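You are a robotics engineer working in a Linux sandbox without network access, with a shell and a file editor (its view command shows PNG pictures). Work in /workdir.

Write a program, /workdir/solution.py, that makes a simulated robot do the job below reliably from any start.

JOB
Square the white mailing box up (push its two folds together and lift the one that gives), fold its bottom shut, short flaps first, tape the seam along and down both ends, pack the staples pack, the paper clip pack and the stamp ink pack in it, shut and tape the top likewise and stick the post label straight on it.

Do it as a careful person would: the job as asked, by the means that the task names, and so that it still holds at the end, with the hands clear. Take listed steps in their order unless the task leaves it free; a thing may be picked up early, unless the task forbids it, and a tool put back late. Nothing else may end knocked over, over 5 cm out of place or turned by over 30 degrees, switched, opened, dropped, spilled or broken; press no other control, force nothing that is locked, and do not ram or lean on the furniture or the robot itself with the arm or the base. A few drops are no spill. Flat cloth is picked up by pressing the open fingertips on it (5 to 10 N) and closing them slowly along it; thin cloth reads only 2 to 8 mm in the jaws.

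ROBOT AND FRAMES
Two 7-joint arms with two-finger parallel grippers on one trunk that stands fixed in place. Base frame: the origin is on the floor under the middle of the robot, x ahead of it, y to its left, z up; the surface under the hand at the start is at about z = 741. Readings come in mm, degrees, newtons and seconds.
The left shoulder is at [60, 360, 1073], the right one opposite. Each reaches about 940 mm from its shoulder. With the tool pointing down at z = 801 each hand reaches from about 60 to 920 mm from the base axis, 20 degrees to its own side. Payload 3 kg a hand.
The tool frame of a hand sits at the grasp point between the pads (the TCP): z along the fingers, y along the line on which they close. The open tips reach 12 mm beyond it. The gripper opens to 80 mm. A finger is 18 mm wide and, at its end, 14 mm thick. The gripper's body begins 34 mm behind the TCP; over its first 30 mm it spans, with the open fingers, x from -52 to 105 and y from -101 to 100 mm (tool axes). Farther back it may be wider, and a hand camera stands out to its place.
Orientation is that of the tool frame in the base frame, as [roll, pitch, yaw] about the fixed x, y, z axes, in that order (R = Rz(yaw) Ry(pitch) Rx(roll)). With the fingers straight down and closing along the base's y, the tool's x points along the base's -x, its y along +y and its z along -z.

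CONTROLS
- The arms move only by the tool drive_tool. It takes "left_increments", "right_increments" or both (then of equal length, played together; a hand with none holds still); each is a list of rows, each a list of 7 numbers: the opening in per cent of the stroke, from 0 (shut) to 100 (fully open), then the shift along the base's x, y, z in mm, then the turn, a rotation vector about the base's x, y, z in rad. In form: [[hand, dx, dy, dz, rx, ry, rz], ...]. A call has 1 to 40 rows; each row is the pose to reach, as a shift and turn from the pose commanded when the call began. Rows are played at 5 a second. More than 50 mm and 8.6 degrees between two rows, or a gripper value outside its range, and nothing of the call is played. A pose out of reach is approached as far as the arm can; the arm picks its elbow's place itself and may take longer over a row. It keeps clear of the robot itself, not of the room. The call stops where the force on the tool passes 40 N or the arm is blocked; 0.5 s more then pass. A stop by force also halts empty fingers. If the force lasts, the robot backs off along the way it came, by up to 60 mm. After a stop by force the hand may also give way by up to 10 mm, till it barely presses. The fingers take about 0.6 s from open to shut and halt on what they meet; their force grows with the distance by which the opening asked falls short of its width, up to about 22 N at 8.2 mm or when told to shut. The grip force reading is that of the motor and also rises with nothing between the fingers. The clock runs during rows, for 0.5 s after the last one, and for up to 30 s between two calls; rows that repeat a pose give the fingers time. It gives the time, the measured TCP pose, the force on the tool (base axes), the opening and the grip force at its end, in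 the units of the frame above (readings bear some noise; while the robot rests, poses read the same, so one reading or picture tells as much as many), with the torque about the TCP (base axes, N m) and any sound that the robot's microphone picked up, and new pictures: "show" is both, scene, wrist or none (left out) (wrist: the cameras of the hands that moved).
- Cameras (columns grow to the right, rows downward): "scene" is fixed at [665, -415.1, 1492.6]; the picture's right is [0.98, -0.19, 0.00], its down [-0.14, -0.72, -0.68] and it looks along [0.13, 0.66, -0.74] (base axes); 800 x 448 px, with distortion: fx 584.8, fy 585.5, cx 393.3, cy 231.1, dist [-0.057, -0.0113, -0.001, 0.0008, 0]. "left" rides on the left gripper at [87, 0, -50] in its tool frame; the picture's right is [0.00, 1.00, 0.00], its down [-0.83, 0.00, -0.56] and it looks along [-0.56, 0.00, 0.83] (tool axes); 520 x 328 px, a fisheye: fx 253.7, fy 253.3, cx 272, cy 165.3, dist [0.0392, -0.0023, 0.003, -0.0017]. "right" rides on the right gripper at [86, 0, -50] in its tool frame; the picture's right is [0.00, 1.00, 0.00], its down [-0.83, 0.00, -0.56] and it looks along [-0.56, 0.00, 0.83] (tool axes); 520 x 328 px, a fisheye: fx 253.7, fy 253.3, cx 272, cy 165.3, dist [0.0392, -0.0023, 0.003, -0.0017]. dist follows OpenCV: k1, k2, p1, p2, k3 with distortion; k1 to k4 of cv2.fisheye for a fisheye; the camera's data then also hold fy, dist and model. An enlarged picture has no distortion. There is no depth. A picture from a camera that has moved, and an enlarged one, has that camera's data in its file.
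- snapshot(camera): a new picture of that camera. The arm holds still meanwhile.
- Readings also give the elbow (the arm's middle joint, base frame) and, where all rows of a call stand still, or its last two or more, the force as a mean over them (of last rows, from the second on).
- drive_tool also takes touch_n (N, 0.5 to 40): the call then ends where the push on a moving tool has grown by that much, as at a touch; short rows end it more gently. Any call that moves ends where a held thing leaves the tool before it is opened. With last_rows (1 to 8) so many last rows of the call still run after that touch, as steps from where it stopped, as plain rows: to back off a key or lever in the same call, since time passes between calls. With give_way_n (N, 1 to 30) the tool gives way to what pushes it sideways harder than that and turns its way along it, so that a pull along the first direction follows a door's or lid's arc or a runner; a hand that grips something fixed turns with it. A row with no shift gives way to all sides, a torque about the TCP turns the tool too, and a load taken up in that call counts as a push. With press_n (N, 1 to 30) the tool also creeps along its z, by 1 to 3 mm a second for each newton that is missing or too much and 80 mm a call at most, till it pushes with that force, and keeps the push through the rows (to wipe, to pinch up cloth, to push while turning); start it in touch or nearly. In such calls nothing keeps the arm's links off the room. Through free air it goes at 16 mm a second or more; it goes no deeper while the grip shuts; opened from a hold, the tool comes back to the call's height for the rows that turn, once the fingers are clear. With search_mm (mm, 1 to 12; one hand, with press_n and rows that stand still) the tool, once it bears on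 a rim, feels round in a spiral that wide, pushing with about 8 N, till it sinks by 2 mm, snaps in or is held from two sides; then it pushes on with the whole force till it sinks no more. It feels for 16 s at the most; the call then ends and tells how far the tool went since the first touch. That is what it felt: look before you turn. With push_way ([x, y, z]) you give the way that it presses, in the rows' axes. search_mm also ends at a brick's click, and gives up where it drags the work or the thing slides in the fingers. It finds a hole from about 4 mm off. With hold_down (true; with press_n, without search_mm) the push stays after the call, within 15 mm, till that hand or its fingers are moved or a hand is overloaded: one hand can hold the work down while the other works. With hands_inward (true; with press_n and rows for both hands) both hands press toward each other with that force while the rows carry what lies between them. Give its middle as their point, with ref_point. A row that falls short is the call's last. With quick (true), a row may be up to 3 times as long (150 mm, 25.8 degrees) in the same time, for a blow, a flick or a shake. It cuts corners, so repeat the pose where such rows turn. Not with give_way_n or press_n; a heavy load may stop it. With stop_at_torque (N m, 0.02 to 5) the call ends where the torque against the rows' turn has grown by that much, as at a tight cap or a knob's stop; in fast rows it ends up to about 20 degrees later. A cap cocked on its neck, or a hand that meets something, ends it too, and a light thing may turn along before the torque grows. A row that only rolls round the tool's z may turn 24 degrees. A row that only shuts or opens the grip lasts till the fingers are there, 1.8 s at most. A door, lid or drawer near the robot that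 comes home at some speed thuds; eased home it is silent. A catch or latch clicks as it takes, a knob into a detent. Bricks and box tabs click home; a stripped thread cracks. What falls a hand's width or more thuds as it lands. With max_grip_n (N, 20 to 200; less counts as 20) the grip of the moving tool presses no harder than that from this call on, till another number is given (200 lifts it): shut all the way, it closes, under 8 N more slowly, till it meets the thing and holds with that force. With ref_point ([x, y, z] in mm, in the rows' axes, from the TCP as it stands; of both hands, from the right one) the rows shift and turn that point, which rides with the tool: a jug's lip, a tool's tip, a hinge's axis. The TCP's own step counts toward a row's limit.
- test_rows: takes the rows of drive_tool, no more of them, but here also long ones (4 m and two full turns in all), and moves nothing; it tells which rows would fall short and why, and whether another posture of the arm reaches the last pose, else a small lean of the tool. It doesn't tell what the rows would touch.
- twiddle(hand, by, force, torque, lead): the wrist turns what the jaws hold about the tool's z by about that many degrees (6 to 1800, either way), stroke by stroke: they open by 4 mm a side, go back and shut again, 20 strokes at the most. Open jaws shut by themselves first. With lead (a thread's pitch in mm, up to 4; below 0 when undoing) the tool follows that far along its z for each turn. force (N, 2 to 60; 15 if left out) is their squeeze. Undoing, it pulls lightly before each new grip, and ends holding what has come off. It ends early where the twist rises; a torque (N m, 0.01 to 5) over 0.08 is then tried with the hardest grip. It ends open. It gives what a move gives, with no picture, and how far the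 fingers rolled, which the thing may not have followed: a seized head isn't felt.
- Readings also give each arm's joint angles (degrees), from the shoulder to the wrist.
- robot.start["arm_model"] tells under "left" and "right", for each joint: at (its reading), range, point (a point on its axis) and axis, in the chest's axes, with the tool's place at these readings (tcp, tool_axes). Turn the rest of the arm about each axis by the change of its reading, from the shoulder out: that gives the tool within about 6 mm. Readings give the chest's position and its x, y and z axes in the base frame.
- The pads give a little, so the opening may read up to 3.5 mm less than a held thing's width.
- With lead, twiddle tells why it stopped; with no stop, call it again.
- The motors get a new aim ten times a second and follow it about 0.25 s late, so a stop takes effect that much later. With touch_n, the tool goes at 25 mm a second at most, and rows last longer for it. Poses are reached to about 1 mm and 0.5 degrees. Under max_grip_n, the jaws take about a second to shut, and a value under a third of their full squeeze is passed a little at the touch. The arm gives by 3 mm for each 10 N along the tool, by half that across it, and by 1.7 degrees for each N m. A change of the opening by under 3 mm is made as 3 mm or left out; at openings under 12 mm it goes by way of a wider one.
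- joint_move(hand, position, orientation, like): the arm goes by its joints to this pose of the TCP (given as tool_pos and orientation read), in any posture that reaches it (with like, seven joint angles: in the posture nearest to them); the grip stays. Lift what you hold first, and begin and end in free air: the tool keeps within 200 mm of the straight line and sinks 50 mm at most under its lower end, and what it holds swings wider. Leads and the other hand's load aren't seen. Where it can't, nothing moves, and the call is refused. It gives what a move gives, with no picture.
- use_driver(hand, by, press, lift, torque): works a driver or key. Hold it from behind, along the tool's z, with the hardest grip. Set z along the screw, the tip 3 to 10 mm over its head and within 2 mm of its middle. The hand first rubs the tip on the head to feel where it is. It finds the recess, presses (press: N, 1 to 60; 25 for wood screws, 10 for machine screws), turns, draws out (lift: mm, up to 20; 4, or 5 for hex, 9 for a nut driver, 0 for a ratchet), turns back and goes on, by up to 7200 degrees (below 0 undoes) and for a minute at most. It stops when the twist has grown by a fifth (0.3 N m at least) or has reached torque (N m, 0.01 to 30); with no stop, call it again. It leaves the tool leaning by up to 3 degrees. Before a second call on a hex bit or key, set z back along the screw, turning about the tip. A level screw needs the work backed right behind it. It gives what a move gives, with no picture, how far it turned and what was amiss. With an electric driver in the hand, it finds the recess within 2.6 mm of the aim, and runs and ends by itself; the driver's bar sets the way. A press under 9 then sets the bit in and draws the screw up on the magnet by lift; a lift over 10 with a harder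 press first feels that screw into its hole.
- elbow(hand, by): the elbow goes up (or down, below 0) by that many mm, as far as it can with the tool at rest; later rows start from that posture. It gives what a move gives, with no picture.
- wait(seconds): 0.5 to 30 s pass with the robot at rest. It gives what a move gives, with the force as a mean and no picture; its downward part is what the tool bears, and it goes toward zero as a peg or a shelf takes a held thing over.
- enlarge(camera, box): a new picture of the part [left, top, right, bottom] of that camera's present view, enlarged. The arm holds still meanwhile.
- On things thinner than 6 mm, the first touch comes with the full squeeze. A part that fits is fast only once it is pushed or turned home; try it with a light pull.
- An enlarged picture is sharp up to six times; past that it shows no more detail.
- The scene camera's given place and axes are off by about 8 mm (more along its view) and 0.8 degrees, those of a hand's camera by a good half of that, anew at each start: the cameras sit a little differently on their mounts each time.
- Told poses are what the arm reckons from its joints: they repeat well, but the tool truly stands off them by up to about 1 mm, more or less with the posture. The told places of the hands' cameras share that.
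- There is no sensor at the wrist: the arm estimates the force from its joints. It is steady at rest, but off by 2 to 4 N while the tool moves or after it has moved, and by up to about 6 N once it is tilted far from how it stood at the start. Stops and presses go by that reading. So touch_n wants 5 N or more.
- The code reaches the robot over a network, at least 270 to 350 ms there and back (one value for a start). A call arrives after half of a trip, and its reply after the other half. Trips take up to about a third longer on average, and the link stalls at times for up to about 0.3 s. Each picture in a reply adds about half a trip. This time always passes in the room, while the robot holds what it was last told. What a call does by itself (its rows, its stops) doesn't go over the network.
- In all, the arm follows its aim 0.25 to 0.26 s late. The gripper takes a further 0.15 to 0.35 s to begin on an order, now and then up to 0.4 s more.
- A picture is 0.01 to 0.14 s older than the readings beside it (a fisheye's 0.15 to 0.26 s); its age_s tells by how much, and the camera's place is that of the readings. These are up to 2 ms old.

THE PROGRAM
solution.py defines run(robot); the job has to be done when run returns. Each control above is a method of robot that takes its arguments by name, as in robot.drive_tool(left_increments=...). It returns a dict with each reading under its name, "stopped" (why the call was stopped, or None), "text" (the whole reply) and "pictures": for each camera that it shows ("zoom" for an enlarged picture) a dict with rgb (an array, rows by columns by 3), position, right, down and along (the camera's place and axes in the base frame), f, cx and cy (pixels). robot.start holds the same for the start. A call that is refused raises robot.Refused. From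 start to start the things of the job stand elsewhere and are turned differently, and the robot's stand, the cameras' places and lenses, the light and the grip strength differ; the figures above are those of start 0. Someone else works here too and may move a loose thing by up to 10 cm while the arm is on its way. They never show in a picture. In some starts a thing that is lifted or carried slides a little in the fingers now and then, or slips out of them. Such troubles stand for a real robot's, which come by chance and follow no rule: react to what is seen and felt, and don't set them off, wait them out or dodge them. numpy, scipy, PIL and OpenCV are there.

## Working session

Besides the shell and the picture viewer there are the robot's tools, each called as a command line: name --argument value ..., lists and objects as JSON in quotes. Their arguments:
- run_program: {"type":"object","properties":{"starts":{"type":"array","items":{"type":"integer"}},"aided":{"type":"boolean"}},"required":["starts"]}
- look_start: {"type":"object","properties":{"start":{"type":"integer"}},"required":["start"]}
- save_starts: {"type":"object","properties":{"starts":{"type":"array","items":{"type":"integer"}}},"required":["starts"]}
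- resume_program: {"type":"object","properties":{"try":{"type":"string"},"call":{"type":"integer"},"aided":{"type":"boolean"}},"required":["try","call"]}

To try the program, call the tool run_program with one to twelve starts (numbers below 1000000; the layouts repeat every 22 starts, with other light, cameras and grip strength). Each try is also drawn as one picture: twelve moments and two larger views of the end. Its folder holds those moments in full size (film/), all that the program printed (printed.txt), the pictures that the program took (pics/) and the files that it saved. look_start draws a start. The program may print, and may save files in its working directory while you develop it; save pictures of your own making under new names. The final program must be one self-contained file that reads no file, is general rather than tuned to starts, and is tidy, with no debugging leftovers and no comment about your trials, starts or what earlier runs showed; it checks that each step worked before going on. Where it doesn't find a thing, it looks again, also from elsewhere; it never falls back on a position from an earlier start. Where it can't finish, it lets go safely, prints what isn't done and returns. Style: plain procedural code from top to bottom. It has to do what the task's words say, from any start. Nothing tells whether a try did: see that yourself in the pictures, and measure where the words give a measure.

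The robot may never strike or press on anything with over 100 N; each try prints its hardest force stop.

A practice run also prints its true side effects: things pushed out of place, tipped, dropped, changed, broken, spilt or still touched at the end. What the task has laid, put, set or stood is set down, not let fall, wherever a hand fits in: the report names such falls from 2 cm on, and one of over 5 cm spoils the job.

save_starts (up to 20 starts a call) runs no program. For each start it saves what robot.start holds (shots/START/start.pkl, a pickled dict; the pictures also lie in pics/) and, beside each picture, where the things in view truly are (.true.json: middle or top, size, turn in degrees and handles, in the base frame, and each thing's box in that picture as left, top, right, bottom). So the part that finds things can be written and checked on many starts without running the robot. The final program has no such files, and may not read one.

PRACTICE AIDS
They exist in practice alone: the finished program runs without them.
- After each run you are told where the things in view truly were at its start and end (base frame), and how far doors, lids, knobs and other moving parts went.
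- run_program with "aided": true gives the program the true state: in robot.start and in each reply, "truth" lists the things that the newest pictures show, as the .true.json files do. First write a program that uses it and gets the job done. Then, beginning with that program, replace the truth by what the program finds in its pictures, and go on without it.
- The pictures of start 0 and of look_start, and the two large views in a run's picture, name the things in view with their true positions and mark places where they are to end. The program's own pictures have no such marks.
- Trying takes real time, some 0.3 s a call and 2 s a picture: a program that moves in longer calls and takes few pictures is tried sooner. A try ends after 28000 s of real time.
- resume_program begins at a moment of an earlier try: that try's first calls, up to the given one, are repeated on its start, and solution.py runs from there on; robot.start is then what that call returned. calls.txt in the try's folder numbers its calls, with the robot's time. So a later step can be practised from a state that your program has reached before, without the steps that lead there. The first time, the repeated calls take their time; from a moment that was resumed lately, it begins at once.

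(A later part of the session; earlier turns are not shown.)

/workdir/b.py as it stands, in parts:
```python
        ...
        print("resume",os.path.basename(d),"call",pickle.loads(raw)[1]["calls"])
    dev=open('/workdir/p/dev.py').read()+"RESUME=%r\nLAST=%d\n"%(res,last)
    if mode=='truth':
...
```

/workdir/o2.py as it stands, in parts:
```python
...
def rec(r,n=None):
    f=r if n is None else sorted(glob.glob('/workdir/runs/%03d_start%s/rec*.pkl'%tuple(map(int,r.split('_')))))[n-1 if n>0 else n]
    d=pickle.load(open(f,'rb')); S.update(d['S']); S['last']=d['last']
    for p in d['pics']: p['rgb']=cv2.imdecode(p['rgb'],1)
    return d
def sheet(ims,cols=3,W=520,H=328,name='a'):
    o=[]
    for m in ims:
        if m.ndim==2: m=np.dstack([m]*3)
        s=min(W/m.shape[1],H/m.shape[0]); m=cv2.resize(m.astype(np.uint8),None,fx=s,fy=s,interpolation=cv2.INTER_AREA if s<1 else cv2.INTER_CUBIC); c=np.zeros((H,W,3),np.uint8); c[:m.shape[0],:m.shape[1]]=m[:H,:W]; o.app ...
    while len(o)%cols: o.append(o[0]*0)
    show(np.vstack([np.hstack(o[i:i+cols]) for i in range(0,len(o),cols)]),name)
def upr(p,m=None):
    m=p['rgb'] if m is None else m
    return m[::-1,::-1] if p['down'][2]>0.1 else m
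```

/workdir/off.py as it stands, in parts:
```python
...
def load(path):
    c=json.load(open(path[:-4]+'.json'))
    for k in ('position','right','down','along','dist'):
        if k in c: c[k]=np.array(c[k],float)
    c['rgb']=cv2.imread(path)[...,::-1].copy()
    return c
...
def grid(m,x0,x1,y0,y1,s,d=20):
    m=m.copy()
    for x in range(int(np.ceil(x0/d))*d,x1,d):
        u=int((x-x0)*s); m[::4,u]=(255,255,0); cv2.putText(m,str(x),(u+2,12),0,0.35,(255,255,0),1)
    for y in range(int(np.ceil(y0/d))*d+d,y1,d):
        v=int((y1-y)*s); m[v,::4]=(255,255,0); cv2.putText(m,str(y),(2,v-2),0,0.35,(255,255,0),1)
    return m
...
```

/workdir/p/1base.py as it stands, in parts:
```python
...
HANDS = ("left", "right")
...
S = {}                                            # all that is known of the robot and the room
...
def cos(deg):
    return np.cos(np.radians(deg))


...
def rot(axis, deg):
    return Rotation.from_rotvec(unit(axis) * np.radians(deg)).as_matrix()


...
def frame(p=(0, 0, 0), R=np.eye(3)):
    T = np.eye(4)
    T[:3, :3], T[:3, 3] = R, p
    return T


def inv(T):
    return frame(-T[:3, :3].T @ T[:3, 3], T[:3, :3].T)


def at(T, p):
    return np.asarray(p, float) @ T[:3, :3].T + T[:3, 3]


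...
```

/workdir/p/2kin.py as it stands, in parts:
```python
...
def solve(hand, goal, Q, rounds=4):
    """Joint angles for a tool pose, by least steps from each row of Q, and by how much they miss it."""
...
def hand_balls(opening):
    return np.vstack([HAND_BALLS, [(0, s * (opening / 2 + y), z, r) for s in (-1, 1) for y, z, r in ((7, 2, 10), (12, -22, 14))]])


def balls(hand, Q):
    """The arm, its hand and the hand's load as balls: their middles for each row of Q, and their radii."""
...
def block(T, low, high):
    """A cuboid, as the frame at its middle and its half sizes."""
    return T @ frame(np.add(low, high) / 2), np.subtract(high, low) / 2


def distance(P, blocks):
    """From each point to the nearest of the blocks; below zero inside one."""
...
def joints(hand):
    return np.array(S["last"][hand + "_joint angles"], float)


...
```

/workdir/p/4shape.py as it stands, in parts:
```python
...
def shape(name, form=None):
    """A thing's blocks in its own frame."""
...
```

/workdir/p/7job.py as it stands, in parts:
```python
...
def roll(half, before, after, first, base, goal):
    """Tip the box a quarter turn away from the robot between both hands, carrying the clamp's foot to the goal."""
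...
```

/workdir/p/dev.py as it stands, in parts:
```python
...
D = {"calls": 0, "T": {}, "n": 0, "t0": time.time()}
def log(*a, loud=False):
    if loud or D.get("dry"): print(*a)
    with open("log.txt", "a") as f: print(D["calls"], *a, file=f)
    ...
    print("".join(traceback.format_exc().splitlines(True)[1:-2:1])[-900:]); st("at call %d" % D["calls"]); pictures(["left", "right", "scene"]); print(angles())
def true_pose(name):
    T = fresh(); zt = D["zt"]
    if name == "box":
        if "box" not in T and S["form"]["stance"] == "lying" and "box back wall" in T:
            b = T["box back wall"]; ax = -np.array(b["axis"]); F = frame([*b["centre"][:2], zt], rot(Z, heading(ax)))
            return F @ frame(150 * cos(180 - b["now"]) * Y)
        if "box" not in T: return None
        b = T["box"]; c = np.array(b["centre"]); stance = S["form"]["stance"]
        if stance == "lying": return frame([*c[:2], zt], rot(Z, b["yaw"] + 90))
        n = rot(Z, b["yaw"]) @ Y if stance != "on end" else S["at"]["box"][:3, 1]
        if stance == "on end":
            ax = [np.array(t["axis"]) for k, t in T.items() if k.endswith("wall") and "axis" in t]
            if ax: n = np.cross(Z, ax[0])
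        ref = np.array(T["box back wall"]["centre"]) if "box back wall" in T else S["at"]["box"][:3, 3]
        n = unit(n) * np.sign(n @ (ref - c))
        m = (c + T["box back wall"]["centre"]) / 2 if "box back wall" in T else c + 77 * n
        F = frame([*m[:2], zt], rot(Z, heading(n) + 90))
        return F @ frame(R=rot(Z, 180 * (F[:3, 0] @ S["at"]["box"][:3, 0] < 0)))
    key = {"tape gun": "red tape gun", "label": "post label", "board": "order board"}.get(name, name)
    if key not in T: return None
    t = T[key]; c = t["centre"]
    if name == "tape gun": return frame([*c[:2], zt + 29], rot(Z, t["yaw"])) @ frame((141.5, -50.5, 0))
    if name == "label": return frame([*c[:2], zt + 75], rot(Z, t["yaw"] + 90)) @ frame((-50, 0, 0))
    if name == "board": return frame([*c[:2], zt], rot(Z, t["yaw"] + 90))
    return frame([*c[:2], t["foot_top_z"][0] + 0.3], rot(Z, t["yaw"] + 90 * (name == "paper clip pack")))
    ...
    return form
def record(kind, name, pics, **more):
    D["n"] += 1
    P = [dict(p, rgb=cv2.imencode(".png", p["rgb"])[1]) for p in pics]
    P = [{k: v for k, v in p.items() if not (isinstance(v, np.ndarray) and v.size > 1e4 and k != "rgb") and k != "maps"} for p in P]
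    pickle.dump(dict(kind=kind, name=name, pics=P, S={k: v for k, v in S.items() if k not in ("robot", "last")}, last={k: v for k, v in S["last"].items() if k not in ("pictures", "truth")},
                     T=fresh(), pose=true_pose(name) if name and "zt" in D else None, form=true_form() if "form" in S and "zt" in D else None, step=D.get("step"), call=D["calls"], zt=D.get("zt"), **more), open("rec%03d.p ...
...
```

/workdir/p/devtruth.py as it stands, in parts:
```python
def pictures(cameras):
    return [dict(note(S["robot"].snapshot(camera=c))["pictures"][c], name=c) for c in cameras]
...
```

View /workdir/v/a.png

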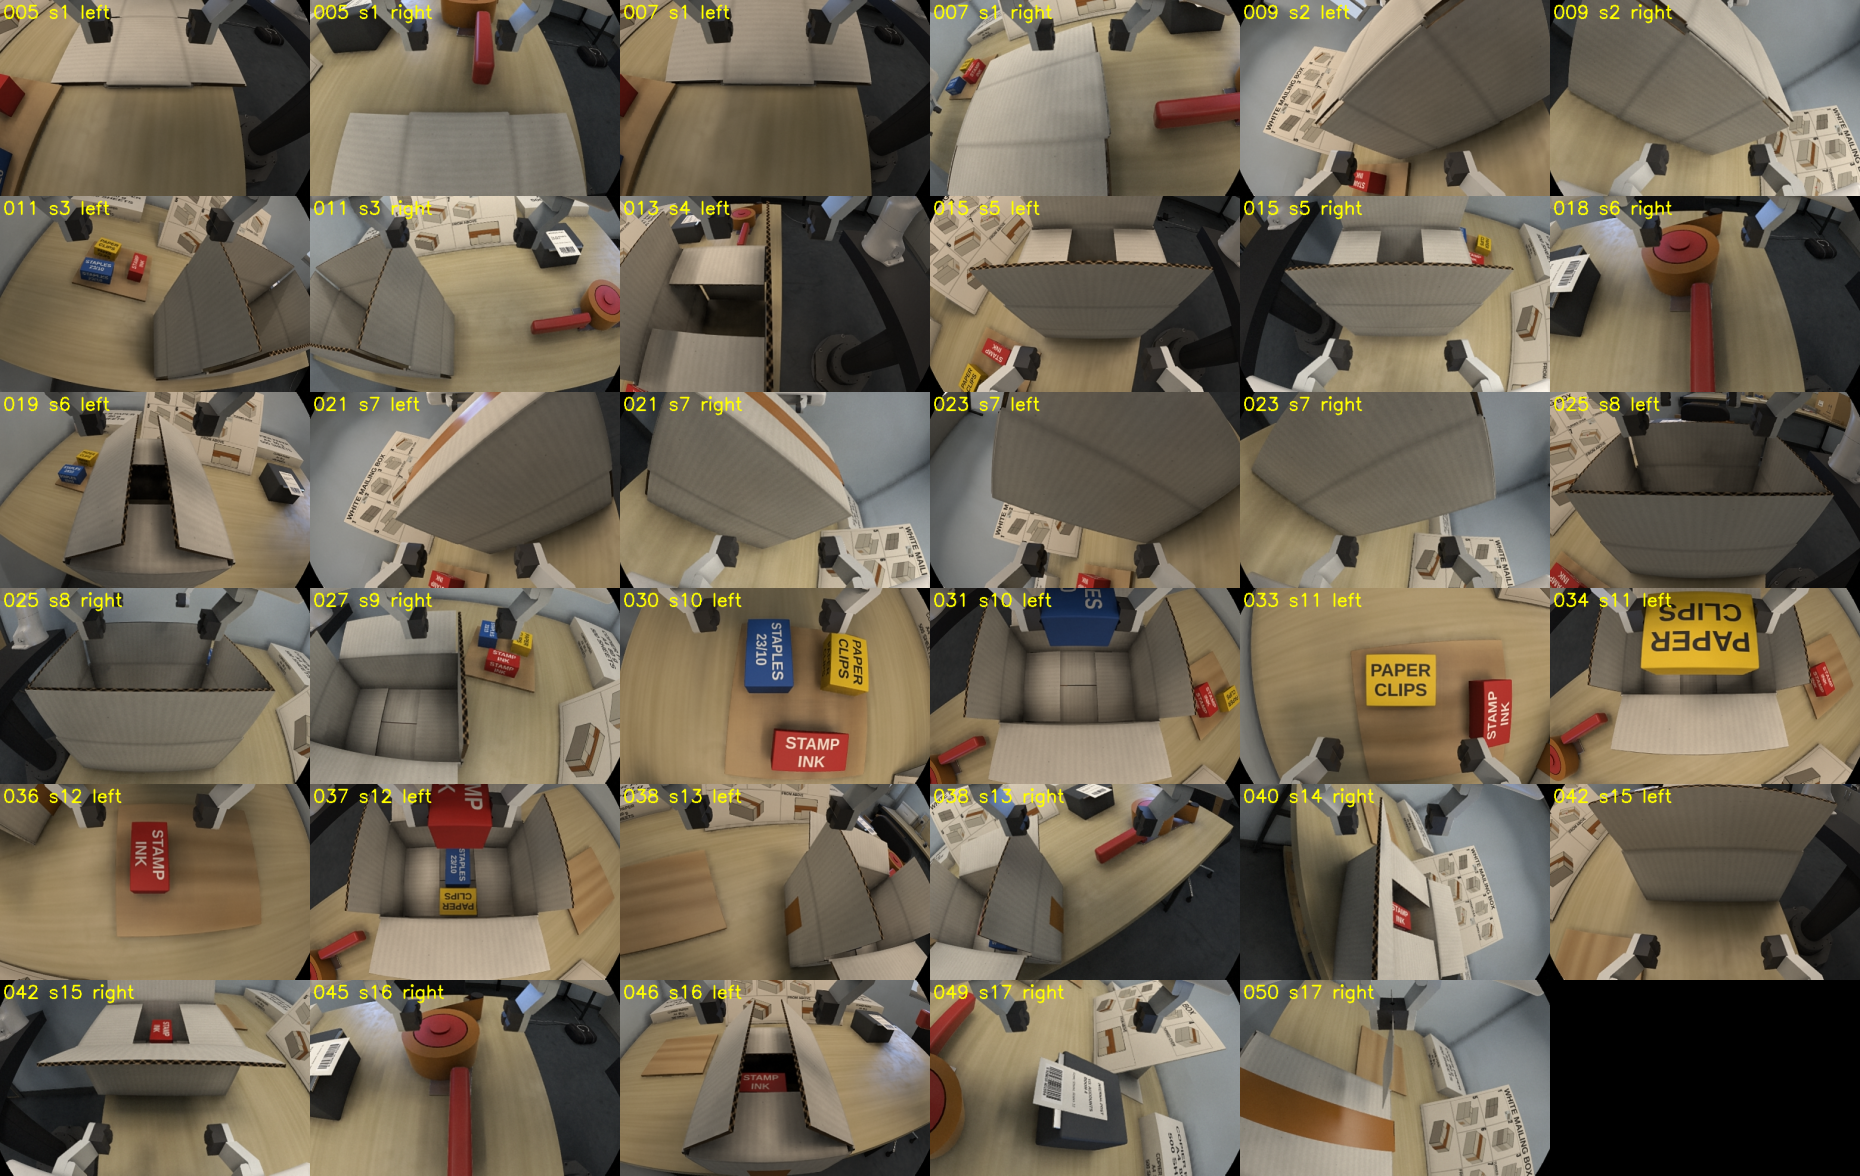

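```bash
cd /workdir && cat > p/5look.py <<'E'


def project(pic, P, mount=None):
    """Pixels of points in the base frame; the mount is the camera's shift (mm) and turn (degrees) from its told place."""
    mount = S["mount"][pic["name"]] if mount is None else mount
    q = at(inv(pic["told"] @ frame(mount[:3], Rotation.from_rotvec(mount[3:], degrees=True).as_matrix())), P)
    k = pic["dist"]
    if pic["model"] == "fisheye":
        r = np.sqrt(q[..., 0]**2 + q[..., 1]**2) + 1e-9
        t = np.arctan2(r, q[..., 2])
        s = np.where(t < 1.4, t * np.polyval([*k[::-1], 1], t * t), 9) / r
        u, v = q[..., 0] * s, q[..., 1] * s
    else:
        u, v = (q[..., i] / np.maximum(q[..., 2], 1) for i in (0, 1))
        r2 = np.minimum(u * u + v * v, 1.5)
        s = np.polyval([k[4], k[1], k[0], 1], r2)
        u, v = u * s + 2 * k[2] * u * v + k[3] * (r2 + 2 * u * u), v * s + k[2] * (r2 + 2 * v * v) + 2 * k[3] * u * v
    return np.stack([pic["cx"] + pic["f"] * u, pic["cy"] + pic["fy"] * v], -1)


def develop(pic, camera):
    """Add to a picture what the search in it needs: its tones (brightness and two hues) and the arms that hide things."""
    r, g, b = cv2.split(np.log(cv2.GaussianBlur(np.asarray(pic["rgb"], np.float32), (0, 0), 0.7) + 12))
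    tones = cv2.merge([(r + g + b) / 3, r - g, g - b])
    told = frame(pic["position"], np.column_stack([pic["right"], pic["down"], pic["along"]]))
    arms = np.vstack([np.c_[middles[0], radii + 3] for middles, radii in (balls(hand, joints(hand)) for hand in HANDS)])
    arms = arms[np.linalg.norm(arms[:, :3] - told[:3, 3], axis=1) > arms[:, 3] + 35]
    return dict(pic, name=camera, told=told, tones=tones, arms=arms, maps={})


def in_view(pic, P, blocks):
    """Which points the picture shows, unhidden by the blocks and the arms."""
    eye = pic["told"][:3, 3]
    uv, far = project(pic, P), np.linalg.norm(P - eye, axis=1)
    rays = (P - eye) / far[:, None]
    shown = np.all((uv > 4) & (uv < np.array(pic["tones"].shape[1::-1]) - 5), 1) & (rays @ pic["told"][:3, 2] > cos(58))
    middles, radii = pic["arms"][:, :3] - eye, pic["arms"][:, 3]
    along = np.clip(rays @ middles.T, 0, far[:, None])
    shown &= np.all(np.sum(middles**2, 1) - 2 * along * (rays @ middles.T) + along**2 > radii**2, 1)
    for T, half in blocks:
        start, way = at(inv(T), eye), rays @ T[:3, :3] + 1e-12
        middle, reach = -start / way, np.abs(np.maximum(half - 0.15, 0) / way)
        shown &= (middle - reach).max(1).clip(0) > np.minimum((middle + reach).min(1), far)
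    return shown


def sample(image, uv):
    uv = np.asarray(uv, np.float32)
    return cv2.remap(image, uv[..., 0], uv[..., 1], cv2.INTER_LINEAR, borderMode=cv2.BORDER_REPLICATE)


def outline(blocks, spacing):
    """Marks along the blocks' free edges: the block's number, then the point and the edge's direction in its frame."""
    marks = []
    for i, (T, half) in enumerate(blocks):
        for axis, count in enumerate((2 * half / spacing).astype(int)):
            marks += [(i, *np.roll(((2 * k + 1) / count - 1, a, b), axis) * half, *np.eye(3)[axis])
                      for a in (-1, 1) for b in (-1, 1) for k in range(count)]
    marks = np.array(marks)
    P = marked(marks, blocks)[0]
    return marks[np.sum([distance(P, [b]) < 0.6 for b in blocks], 0) == 1]


def marked(marks, blocks):
    T = np.array([T for T, half in blocks])[marks[:, 0].astype(int)]
    return T[:, :3, 3] + np.einsum("nij,nj->ni", T[:, :3, :3], marks[:, 1:4]), np.einsum("nij,nj->ni", T[:, :3, :3], marks[:, 4:])


def nearest_edges(pic, P, directions, reach):
    """For points on edges: their pixels, the way across, how far that way the picture's edge lies, and how clear it is."""
    uv = project(pic, P)
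    along = project(pic, P + directions) - uv
    along /= np.linalg.norm(along, axis=1, keepdims=True) + 1e-9
    across, steps = along[:, ::-1] * (-1, 1), np.arange(-reach - 1.5, reach + 1.6, 0.5)
    strip = sum(sample(pic["tones"], (uv + k * along)[:, None] + steps[:, None] * across[:, None]) for k in (-1.5, 0, 1.5)) / 3
    change = np.linalg.norm(strip[:, 4:] - strip[:, :-4], axis=2)
    before, peak, after = change[:, :-2], change[:, 1:-1], change[:, 2:]
    offsets = steps[3:-3] + 0.25 * np.clip((after - before) / (2 * peak - before - after + 1e-9), -1, 1)
    clear = (peak >= before) * (peak >= after) * peak**2 / (peak**2 + 0.08**2)
    best = np.arange(len(P)), np.argmax(clear * np.exp(-(offsets / reach)**2), 1)
    return uv, across, offsets[best], clear[best]


def fit(model, start, spread, pics, others, reaches=(7, 4, 2.5, 2), spacing=6):
    """Adjust the numbers of a model, which gives blocks and mounts, till its edges lie on those in the pictures."""
    x, spread = np.array(start, float), np.array(spread, float)
    marks = outline(model(x)[0], spacing)
    for reach in reaches:
        models = [model(x + d) for d in np.vstack([0 * x, np.eye(len(x)) * 0.05])]
        points = [marked(marks, blocks) for blocks, mounts in models]
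        rows = [np.zeros((1, len(x) + 2))]
        for pic in pics:
            shown = in_view(pic, points[0][0], models[0][0] + others)
            if shown.any():
                pixels = np.array([project(pic, P[shown], mounts[pic["name"]]) for (P, d), (b, mounts) in zip(points, models)])
                S["mount"] = models[0][1]
                uv, across, offsets, clear = nearest_edges(pic, points[0][0][shown], points[0][1][shown], reach)
                rows.append(np.c_[np.sum((pixels[1:] - uv) * across, 2).T / 0.05, offsets, clear])
        rows = np.vstack(rows)
        J, offsets, clear, step = rows[:, :-2], rows[:, -2], rows[:, -1], 0 * x
        for scale in (1, 0.6, 0.4, 0.4):
            weights = 0.3 * clear / (1 + ((offsets - J @ step) / (scale * reach))**2)**2
            H = J.T * weights @ J + np.diag(spread**-2)
            step = np.linalg.solve(H, J.T @ (weights * offsets) + (start - x) / spread**2)
        x += step
    match = clear * np.exp(-((offsets - J @ step) / 1.5)**2)
    return x, match.sum() / (len(match) + 10), np.sqrt(np.diag(np.linalg.inv(H)))
E
cat >> o2.py <<'E'
def dev(d):
    S.setdefault('mount',{c:np.zeros(6) for c in ('left','right','scene')}); out=[]
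    for p in d['pics']:
        for k in ('position','right','down','along'): p[k]=np.array(p[k],float)
        p.setdefault('model','plain'); q=develop(p,p['name'])
        if d['kind']=='calib' and p['name']!='scene' and 'arms' not in p:
            M=inv(frame((87,0,-50),np.column_stack([Y,(-.83,0,-.56),(-.56,0,.83)]))); b=hand_balls(80)[-4:]; q['arms']=np.c_[at(q['told']@M,b[:,:3]),b[:,3]+3]
        if 'arms' in p: q['arms']=p['arms']
        out.append(q)
    return out
def overlay(p,blocks,others=[],s=2,sp=4,crop=True,hidden=False):
    m=cv2.resize(p['rgb'],None,fx=s,fy=s,interpolation=cv2.INTER_CUBIC); P,Dn=marked(outline(blocks,sp),blocks); v=in_view(p,P,blocks+others)
    if v.any():
        uv,ac,off,cl=nearest_edges(p,P[v],Dn[v],2); g=cl*np.exp(-(off/1.5)**2); uv=((uv+.5)*s-.5).round().astype(int)
        for (x,y),k in zip(uv,g): m[y:y+1+(s>1),x:x+1+(s>1)]=(0,255,0) if k>.4 else (255,0,255)
        if crop: lo=np.maximum(uv.min(0)-25,0); hi=uv.max(0)+25; m=m[lo[1]:hi[1],lo[0]:hi[0]]
    return upr(p,m).copy()
E
cat > t.py <<'E'
exec(open('o2.py').read())
np.set_printoptions(precision=2)
M={}
for r in ('56_9','53_9','59_0','59_4','59_7','59_13'):
    d=rec(r,2)
    if d['kind']!='calib': continue
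    S['mount']={c:np.zeros(6) for c in ('left','right','scene')}; pics=dev(d); F=d['pose']; B=shape('box')
    def model(x):
        G=F@frame(x[:3],rot(Z,x[3])); return [(G@T,h) for T,h in B],dict(zip(('left','right','scene'),x[4:].reshape(3,6)))
    t=time.time(); x,m,sd=fit(model,np.zeros(22),[30,30,30,10]+([3]*3+[.3]*3)*2+[8,8,15,.6,.6,.6],pics,[],(12,12,8,5,3,2,2))
    print(r,x[:4],x[4:10],x[10:16],x[16:],round(m,2),sd[:4],round(time.time()-t,1)); M[r.split('_')[1]]=model(x)[1]
pickle.dump(M,open('mounts.pkl','wb'))
S['mount']=model(x)[1]; sheet([overlay(p,model(x)[0]) for p in (pics[1],pics[3],pics[6],pics[7])],2,900,600)
E
python3 t.py
```

```text
53_9 [-0.7  -2.84  2.59 -0.04] [-2.23  1.36  5.9   0.21 -0.52  0.41] [-5.52  4.53  4.3   0.12  0.04 -0.11] [ -0.4  -10.53   0.91   0.8   -0.1   -0.32] 0.78 [0.23 0.16 0.88 0.07] 0.4
59_0 [ 0.21 -2.83 -1.45 -0.13] [-1.07  7.8   0.2   0.08  0.16  0.21] [-2.58 -0.12  7.18  0.09  0.2  -0.06] [ 2.46 -2.7  -0.39  0.14  0.22 -0.24] 0.77 [0.22 0.17 1.14 0.07] 0.4Traceback (most recent call last):
  File "/workdir/t.py", line 10, in <module>
    t=time.time(); x,m,sd=fit(model,np.zeros(22),[30,30,30,10]+([3]*3+[.3]*3)*2+[8,8,15,.6,.6,.6],pics,[],(12,12,8,5,3,2,2))
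                          ~~~^^^^^^^^^^^^^^^^^^^^^^^^^^^^^^^^^^^^^^^^^^^^^^^^^^^^^^^^^^^^^^^^^^^^^^^^^^^^^^^^^^^^^^^^^^^^^^^
  File "/workdir/p/5look.py", line 87, in fit
    marks = outline(model(x)[0], spacing)
                    ~~~~~^^^
  File "/workdir/t.py", line 9, in model
    G=F@frame(x[:3],rot(Z,x[3])); return [(G@T,h) for T,h in B],dict(zip(('left','right','scene'),x[4:].reshape(3,6)))
      ~^~~~~~~~~~~~~~~~~~~~~~~~~
ValueError: matmul: Input operand 0 does not have enough dimensions (has 0, gufunc core with signature (n?,k),(k,m?)->(n?,m?) requires 1)
```

View /workdir/v/a.png

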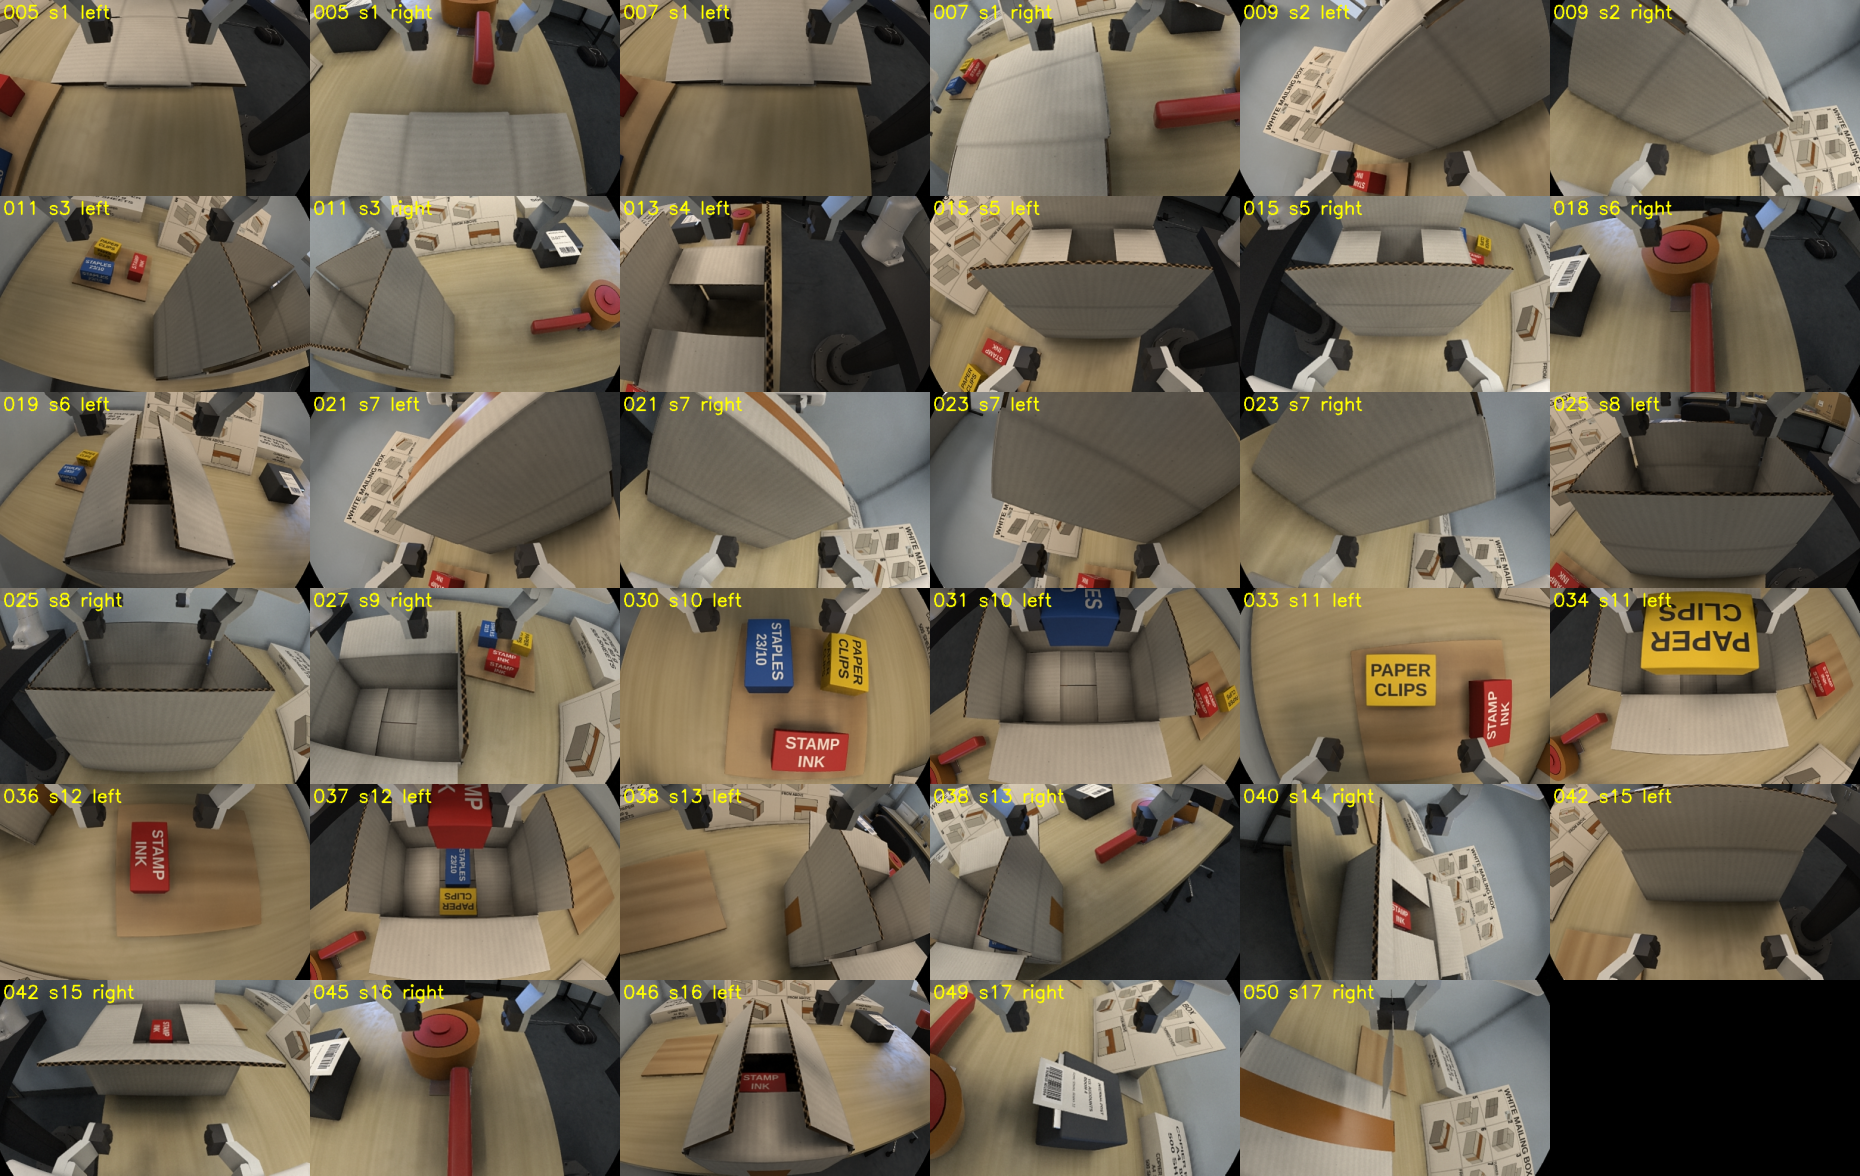

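```bash
cd /workdir && cat >> o2.py <<'E'
_dv=open('/workdir/p/dev.py').read(); exec(_dv[_dv.index('def true_pose'):_dv.index('def record')]); D={}
def fresh(): return D['T']
def tp(d,name=None):
    D.update(T=d.get('all') or d['T'],zt=d['zt']); return true_pose(name or d['name'])
E
sed -i "s/F=d\['pose'\]/F=tp(d)/" t.py; python3 t.py
```

```text
53_9 [-0.21  0.42  2.59 -0.01] [-2.23  1.36  5.9   0.21 -0.52  0.41] [-5.52  4.53  4.3   0.12  0.04 -0.11] [ -0.4  -10.52   0.92   0.81  -0.1   -0.33] 0.78 [0.23 0.16 0.88 0.07] 0.3
59_0 [ 0.16 -0.01 -1.48 -0.22] [-1.07  7.8   0.21  0.08  0.16  0.21] [-2.58 -0.11  7.18  0.09  0.2  -0.06] [ 2.49 -2.71 -0.39  0.14  0.22 -0.24] 0.77 [0.22 0.17 1.14 0.07] 0.3
59_4 [-1.03  0.85  4.51 -0.53] [-6.85  1.53  3.56  0.21 -0.01  0.15] [ 3.56 -0.24 -0.19  0.32  0.4   0.26] [ 9.93  1.55 21.86  0.4   0.07  0.16] 0.76 [0.22 0.16 0.89 0.07] 0.3
59_7 [-0.32  0.29  0.66 -0.63] [-1.43  3.06  1.09  0.12 -0.18  0.12] [ 1.19 -2.02 -3.99 -0.06  0.07  0.12] [ 2.77  3.97 -4.4  -0.97  0.54 -0.52] 0.79 [0.22 0.16 0.97 0.07] 0.3
59_13 [-0.49  0.71  3.97 -0.07] [ 2.2   0.23  6.91  0.37 -0.26 -0.09] [ 2.13  0.62 -4.5   0.29  0.09  0.03] [ 2.72  1.48  8.55 -0.03  0.07  0.4 ] 0.78 [0.18 0.17 1.15 0.07] 0.3
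```

View /workdir/v/a.png

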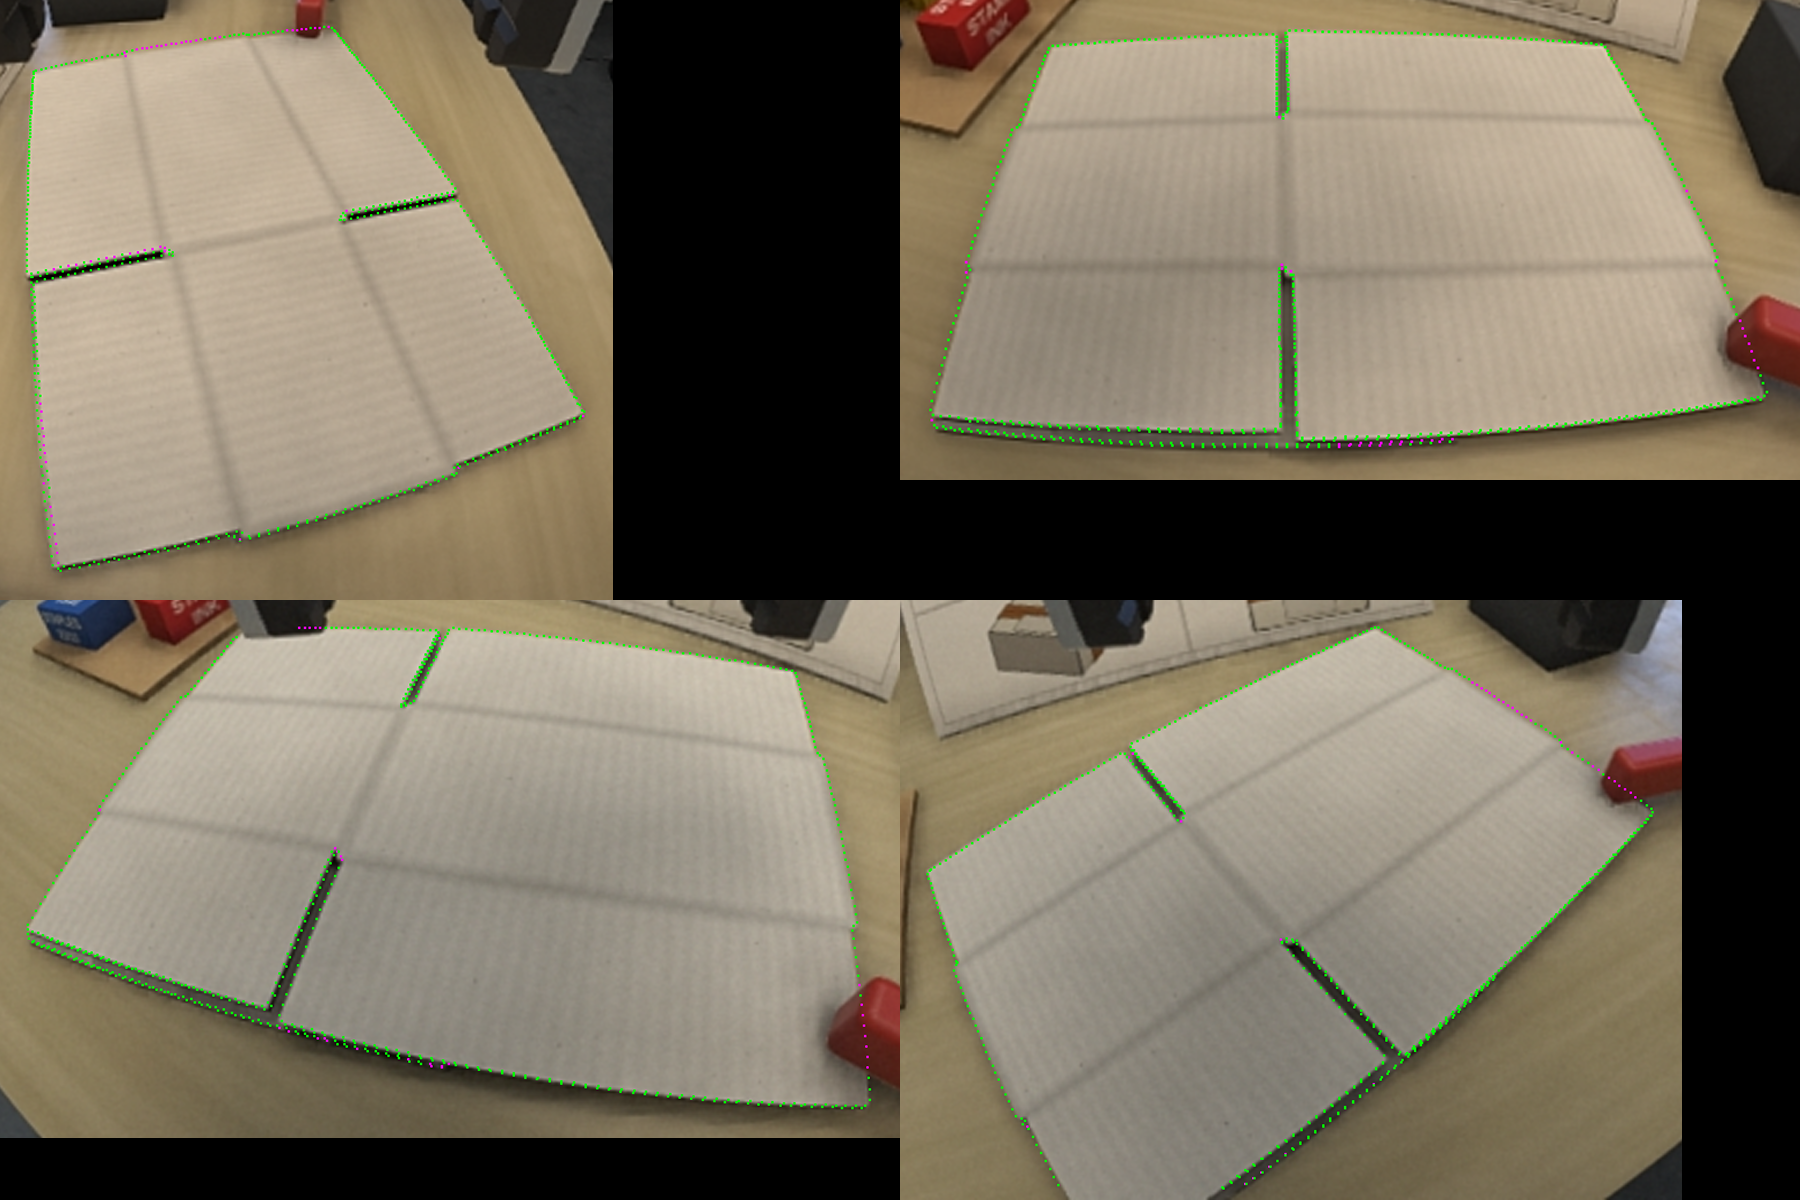

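```bash
cd /workdir && cat > cal.py <<'E'
exec(open('o2.py').read())
M={}
for r in sorted(glob.glob('runs/*/rec002.pkl')):
    d=rec(r)
    if d['kind']!='calib' or 'mount' in d['S']: continue
    S['mount']={c:np.zeros(6) for c in ('left','right','scene')}; pics=dev(d); F=tp(d); B=shape('box')
    def model(x):
        G=F@frame(x[:3],rot(Z,x[3])); return [(G@T,h) for T,h in B],dict(zip(('left','right','scene'),x[4:].reshape(3,6)))
    x,m,sd=fit(model,np.zeros(22),[30,30,.01,10]+([4.5]*3+[.3]*3)*2+[8,8,15,.6,.6,.6],pics,[],(12,12,8,5,3,2,2))
    G=F@frame(x[:3],rot(Z,x[3])); P=at(G,[(a,b,10) for a in range(-100,101,20) for b in range(-240,100,20)]); W={}
    for c in S['mount']: W[c]=np.median(np.vstack([sample(p['tones'],project(p,P)[None])[0][in_view(p,P,[])] for p in pics if p['name']==c]),0)
    M[r.split('start')[1].split('/')[0]]=model(x)[1],W; print(r,x[:4],[list(w.round(2)) for w in map(np.float64,W.values())].__repr__().replace('np.float64',''))
pickle.dump(M,open('mounts.pkl','wb'))
E
python3 cal.py; cat >> o2.py <<'E'
def recs(runs,sel=lambda d:True):
    M=pickle.load(open('/workdir/mounts.pkl','rb'))
    for r in runs:
        for f in sorted(glob.glob('/workdir/runs/%03d_start%s/rec*.pkl'%(int(r.split('_')[0]),(r.split('_')+['*'])[1]))):
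            d=pickle.load(open(f,'rb'))
            if not sel(d): continue
            d=rec(f); k=f.split('start')[1].split('/')[0]; d['id']="%d_%s %s"%(int(f.split('/')[-2][:3]),k,int(f[-7:-4]))
            if 'mount' not in d['S']: S['mount'],S['white']=M[k]
            yield d,dev(d)
E
cat > t.py <<'E'
exec(open('o2.py').read())
ims=[]
for d,pics in recs(['59_13'],lambda d:d['kind'] in('locate','check') and d['name'] in('tape gun','label') and d['step'] in(6,17)):
    p=pics[0]; F=tp(d)
    def orth(z,x0,x1,y0,y1,s):
        G=np.stack(list(np.meshgrid(np.arange(x0,x1,1/s),np.arange(y1,y0,-1/s))),-1); G=np.dstack([G,0*G[...,0]+z]); return grid(sample(p['rgb'],project(p,at(F,G))),x0,x1,y0,y1,s)
    if d['name']=='label': ims+=[orth(0,-20,170,-80,80,3),orth(-75,-20,170,-80,80,3)]
    elif d['kind']=='locate': ims+=[orth(15,-310,-130,-10,90,4),orth(24,-180,30,-30,130,3)]
sheet(ims,2,720,480)
E
python3 t.py && echo done
```

```text
runs/053_start9/rec002.pkl [ 0.3  0.4  0.  -0. ] [[(5.19), (0.03), (0.05)], [(5.21), (-0.05), (0.03)], [(5.11), (-0.02), (0.03)]]
runs/059_start0/rec002.pkl [ 0.1 -0.  -0.  -0.2] [[(5.26), (0.0), (0.03)], [(5.16), (0.01), (0.04)], [(5.07), (0.01), (0.03)]]
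runs/059_start13/rec002.pkl [-0.4  0.4  0.  -0.1] [[(5.21), (0.08), (0.12)], [(5.2), (0.04), (0.08)], [(5.13), (0.03), (0.09)]]
runs/059_start4/rec002.pkl [-0.4  0.8  0.  -0.5] [[(5.16), (0.04), (0.09)], [(5.17), (0.05), (0.12)], [(5.06), (0.04), (0.12)]]
runs/059_start7/rec002.pkl [-0.2  0.3  0.  -0.6] [[(5.23), (-0.02), (0.04)], [(5.21), (0.01), (0.05)], [(5.23), (0.02), (0.04)]]
done
```

View /workdir/v/a.png

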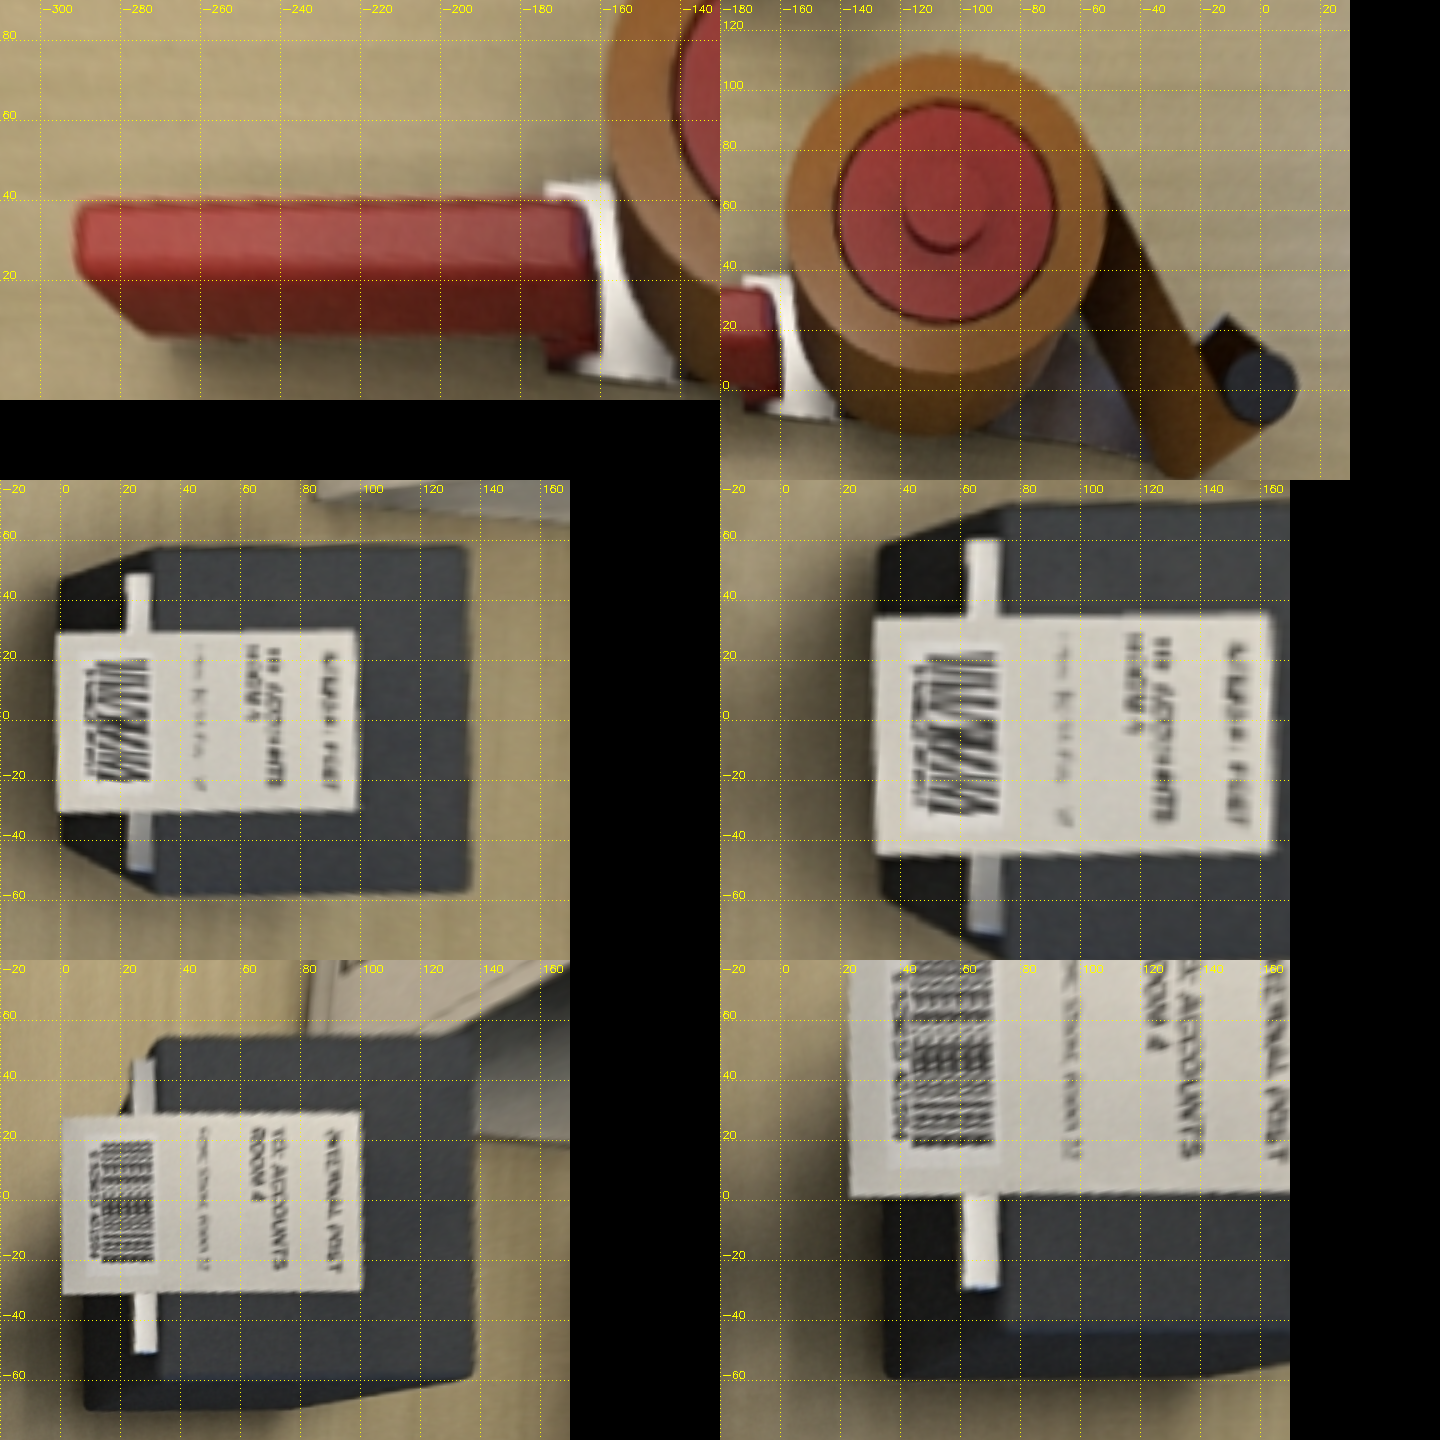

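```bash
cd /workdir && cat > t.py <<'E'
exec(open('o2.py').read())
def drum(x,y,r,lo,hi,n=6):
    return [block(frame((x,y,0),rot(Z,180*i/n)),(-r,-r*np.tan(np.pi/2/n),lo),(r,r*np.tan(np.pi/2/n),hi)) for i in range(n)]
def gun(k): return [block(np.eye(4),(k[0],k[2]-k[3],-k[4]),(k[1],k[2]+k[3],k[4]))]+drum(k[5],k[6],k[7],-k[8],k[8])+drum(k[5],k[6],k[9],k[8],k[8]+1)+drum(0,0,12,-k[10],k[10],4)
def lab(k): return [block(np.eye(4),(k[0],-k[2],-75),(k[1],k[2],k[3])),block(np.eye(4),(0,-30,k[4]),(100,30,k[4]+.4))]
for name,fn,k0 in (('tape gun',gun,[-295,-165,32,11,14,-105,60,53,24,37,25]),('label',lab,[32,138,59,-1.5,0])):
  for r in ('57','59_0','59_4','59_7','59_13'):
    L=list(recs([r],lambda d:d['name']==name and d['step'] in(6,17)))
    if not L: continue
    pics=[p[0] for d,p in L]; F=tp(L[0][0])
    if r!='59_13': pics+=[p for d,P in recs([r],lambda d:d['kind']=='calib') for p in P[4:5]]
    mounts=S['mount']
    def model(x):
        G=F@frame((*x[:2],0),rot(Z,x[2])); return [(G@T,h) for T,h in fn(x[3:])],mounts
    x=np.r_[0,0,0,k0].astype(float); x0=x.copy()
    for reach in (5,3,2,2,2):
        B=model(x)[0]; mk=outline(B,4); H=np.array([h for T,h in B])[mk[:,0].astype(int)]
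        def pts(x):
            B=model(x)[0]; m=mk.copy(); m[:,1:4]*=np.array([h for T,h in B])[mk[:,0].astype(int)]/H; return marked(m,B)
        P,Dn=pts(x); C=[]
        for p in pics: v=in_view(p,P,B); C.append((p,v,*nearest_edges(p,P[v],Dn[v],reach)))
        def res(y):
            P=pts(y)[0]; return np.concatenate([cl*(np.sum((project(p,P[v])-uv)*ac,1)-off) for p,v,uv,ac,off,cl in C]+[(y-x0)/5])
        x=least_squares(res,x,loss='cauchy',max_nfev=8).x
    print(name,r,x,round(np.mean(np.concatenate([c[-1]*np.exp(-(c[-2]/1.5)**2) for c in C])),2))
E
python3 t.py
```

```text
tape gun 57 [  -1.4    0.2    0.1 -289.7 -162.1   32.5   10.    13.5 -103.6   59.7   53.2   23.1   36.7   25.3] 0.79
tape gun 59_0 [  -0.2    0.1    0.1 -290.8 -163.2   33.5   10.1   13.  -103.4   59.7   53.2   22.6   36.7   24.8] 0.76
tape gun 59_4 [  -1.6   -1.5   -0.3 -290.9 -162.6   33.4   10.    13.4 -103.6   59.5   53.2   23.    36.3   25.2] 0.79
tape gun 59_7 [  -0.6    0.     0.2 -290.6 -162.9   32.5   10.1   13.5 -103.6   59.2   53.    23.    36.9   25.1] 0.8
tape gun 59_13 [  -0.7    0.8    0.3 -252.7 -162.5   33.     9.9   15.1 -103.8   59.5   53.2   23.    36.4   24.8] 0.74
label 57 [  0.4  -1.2   0.3  33.3 140.   58.7  -2.5   0.3] 0.82
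label 59_13 [  0.2  -1.2   0.7  33.5 141.3  59.   -3.7  -0.7] 0.82
```

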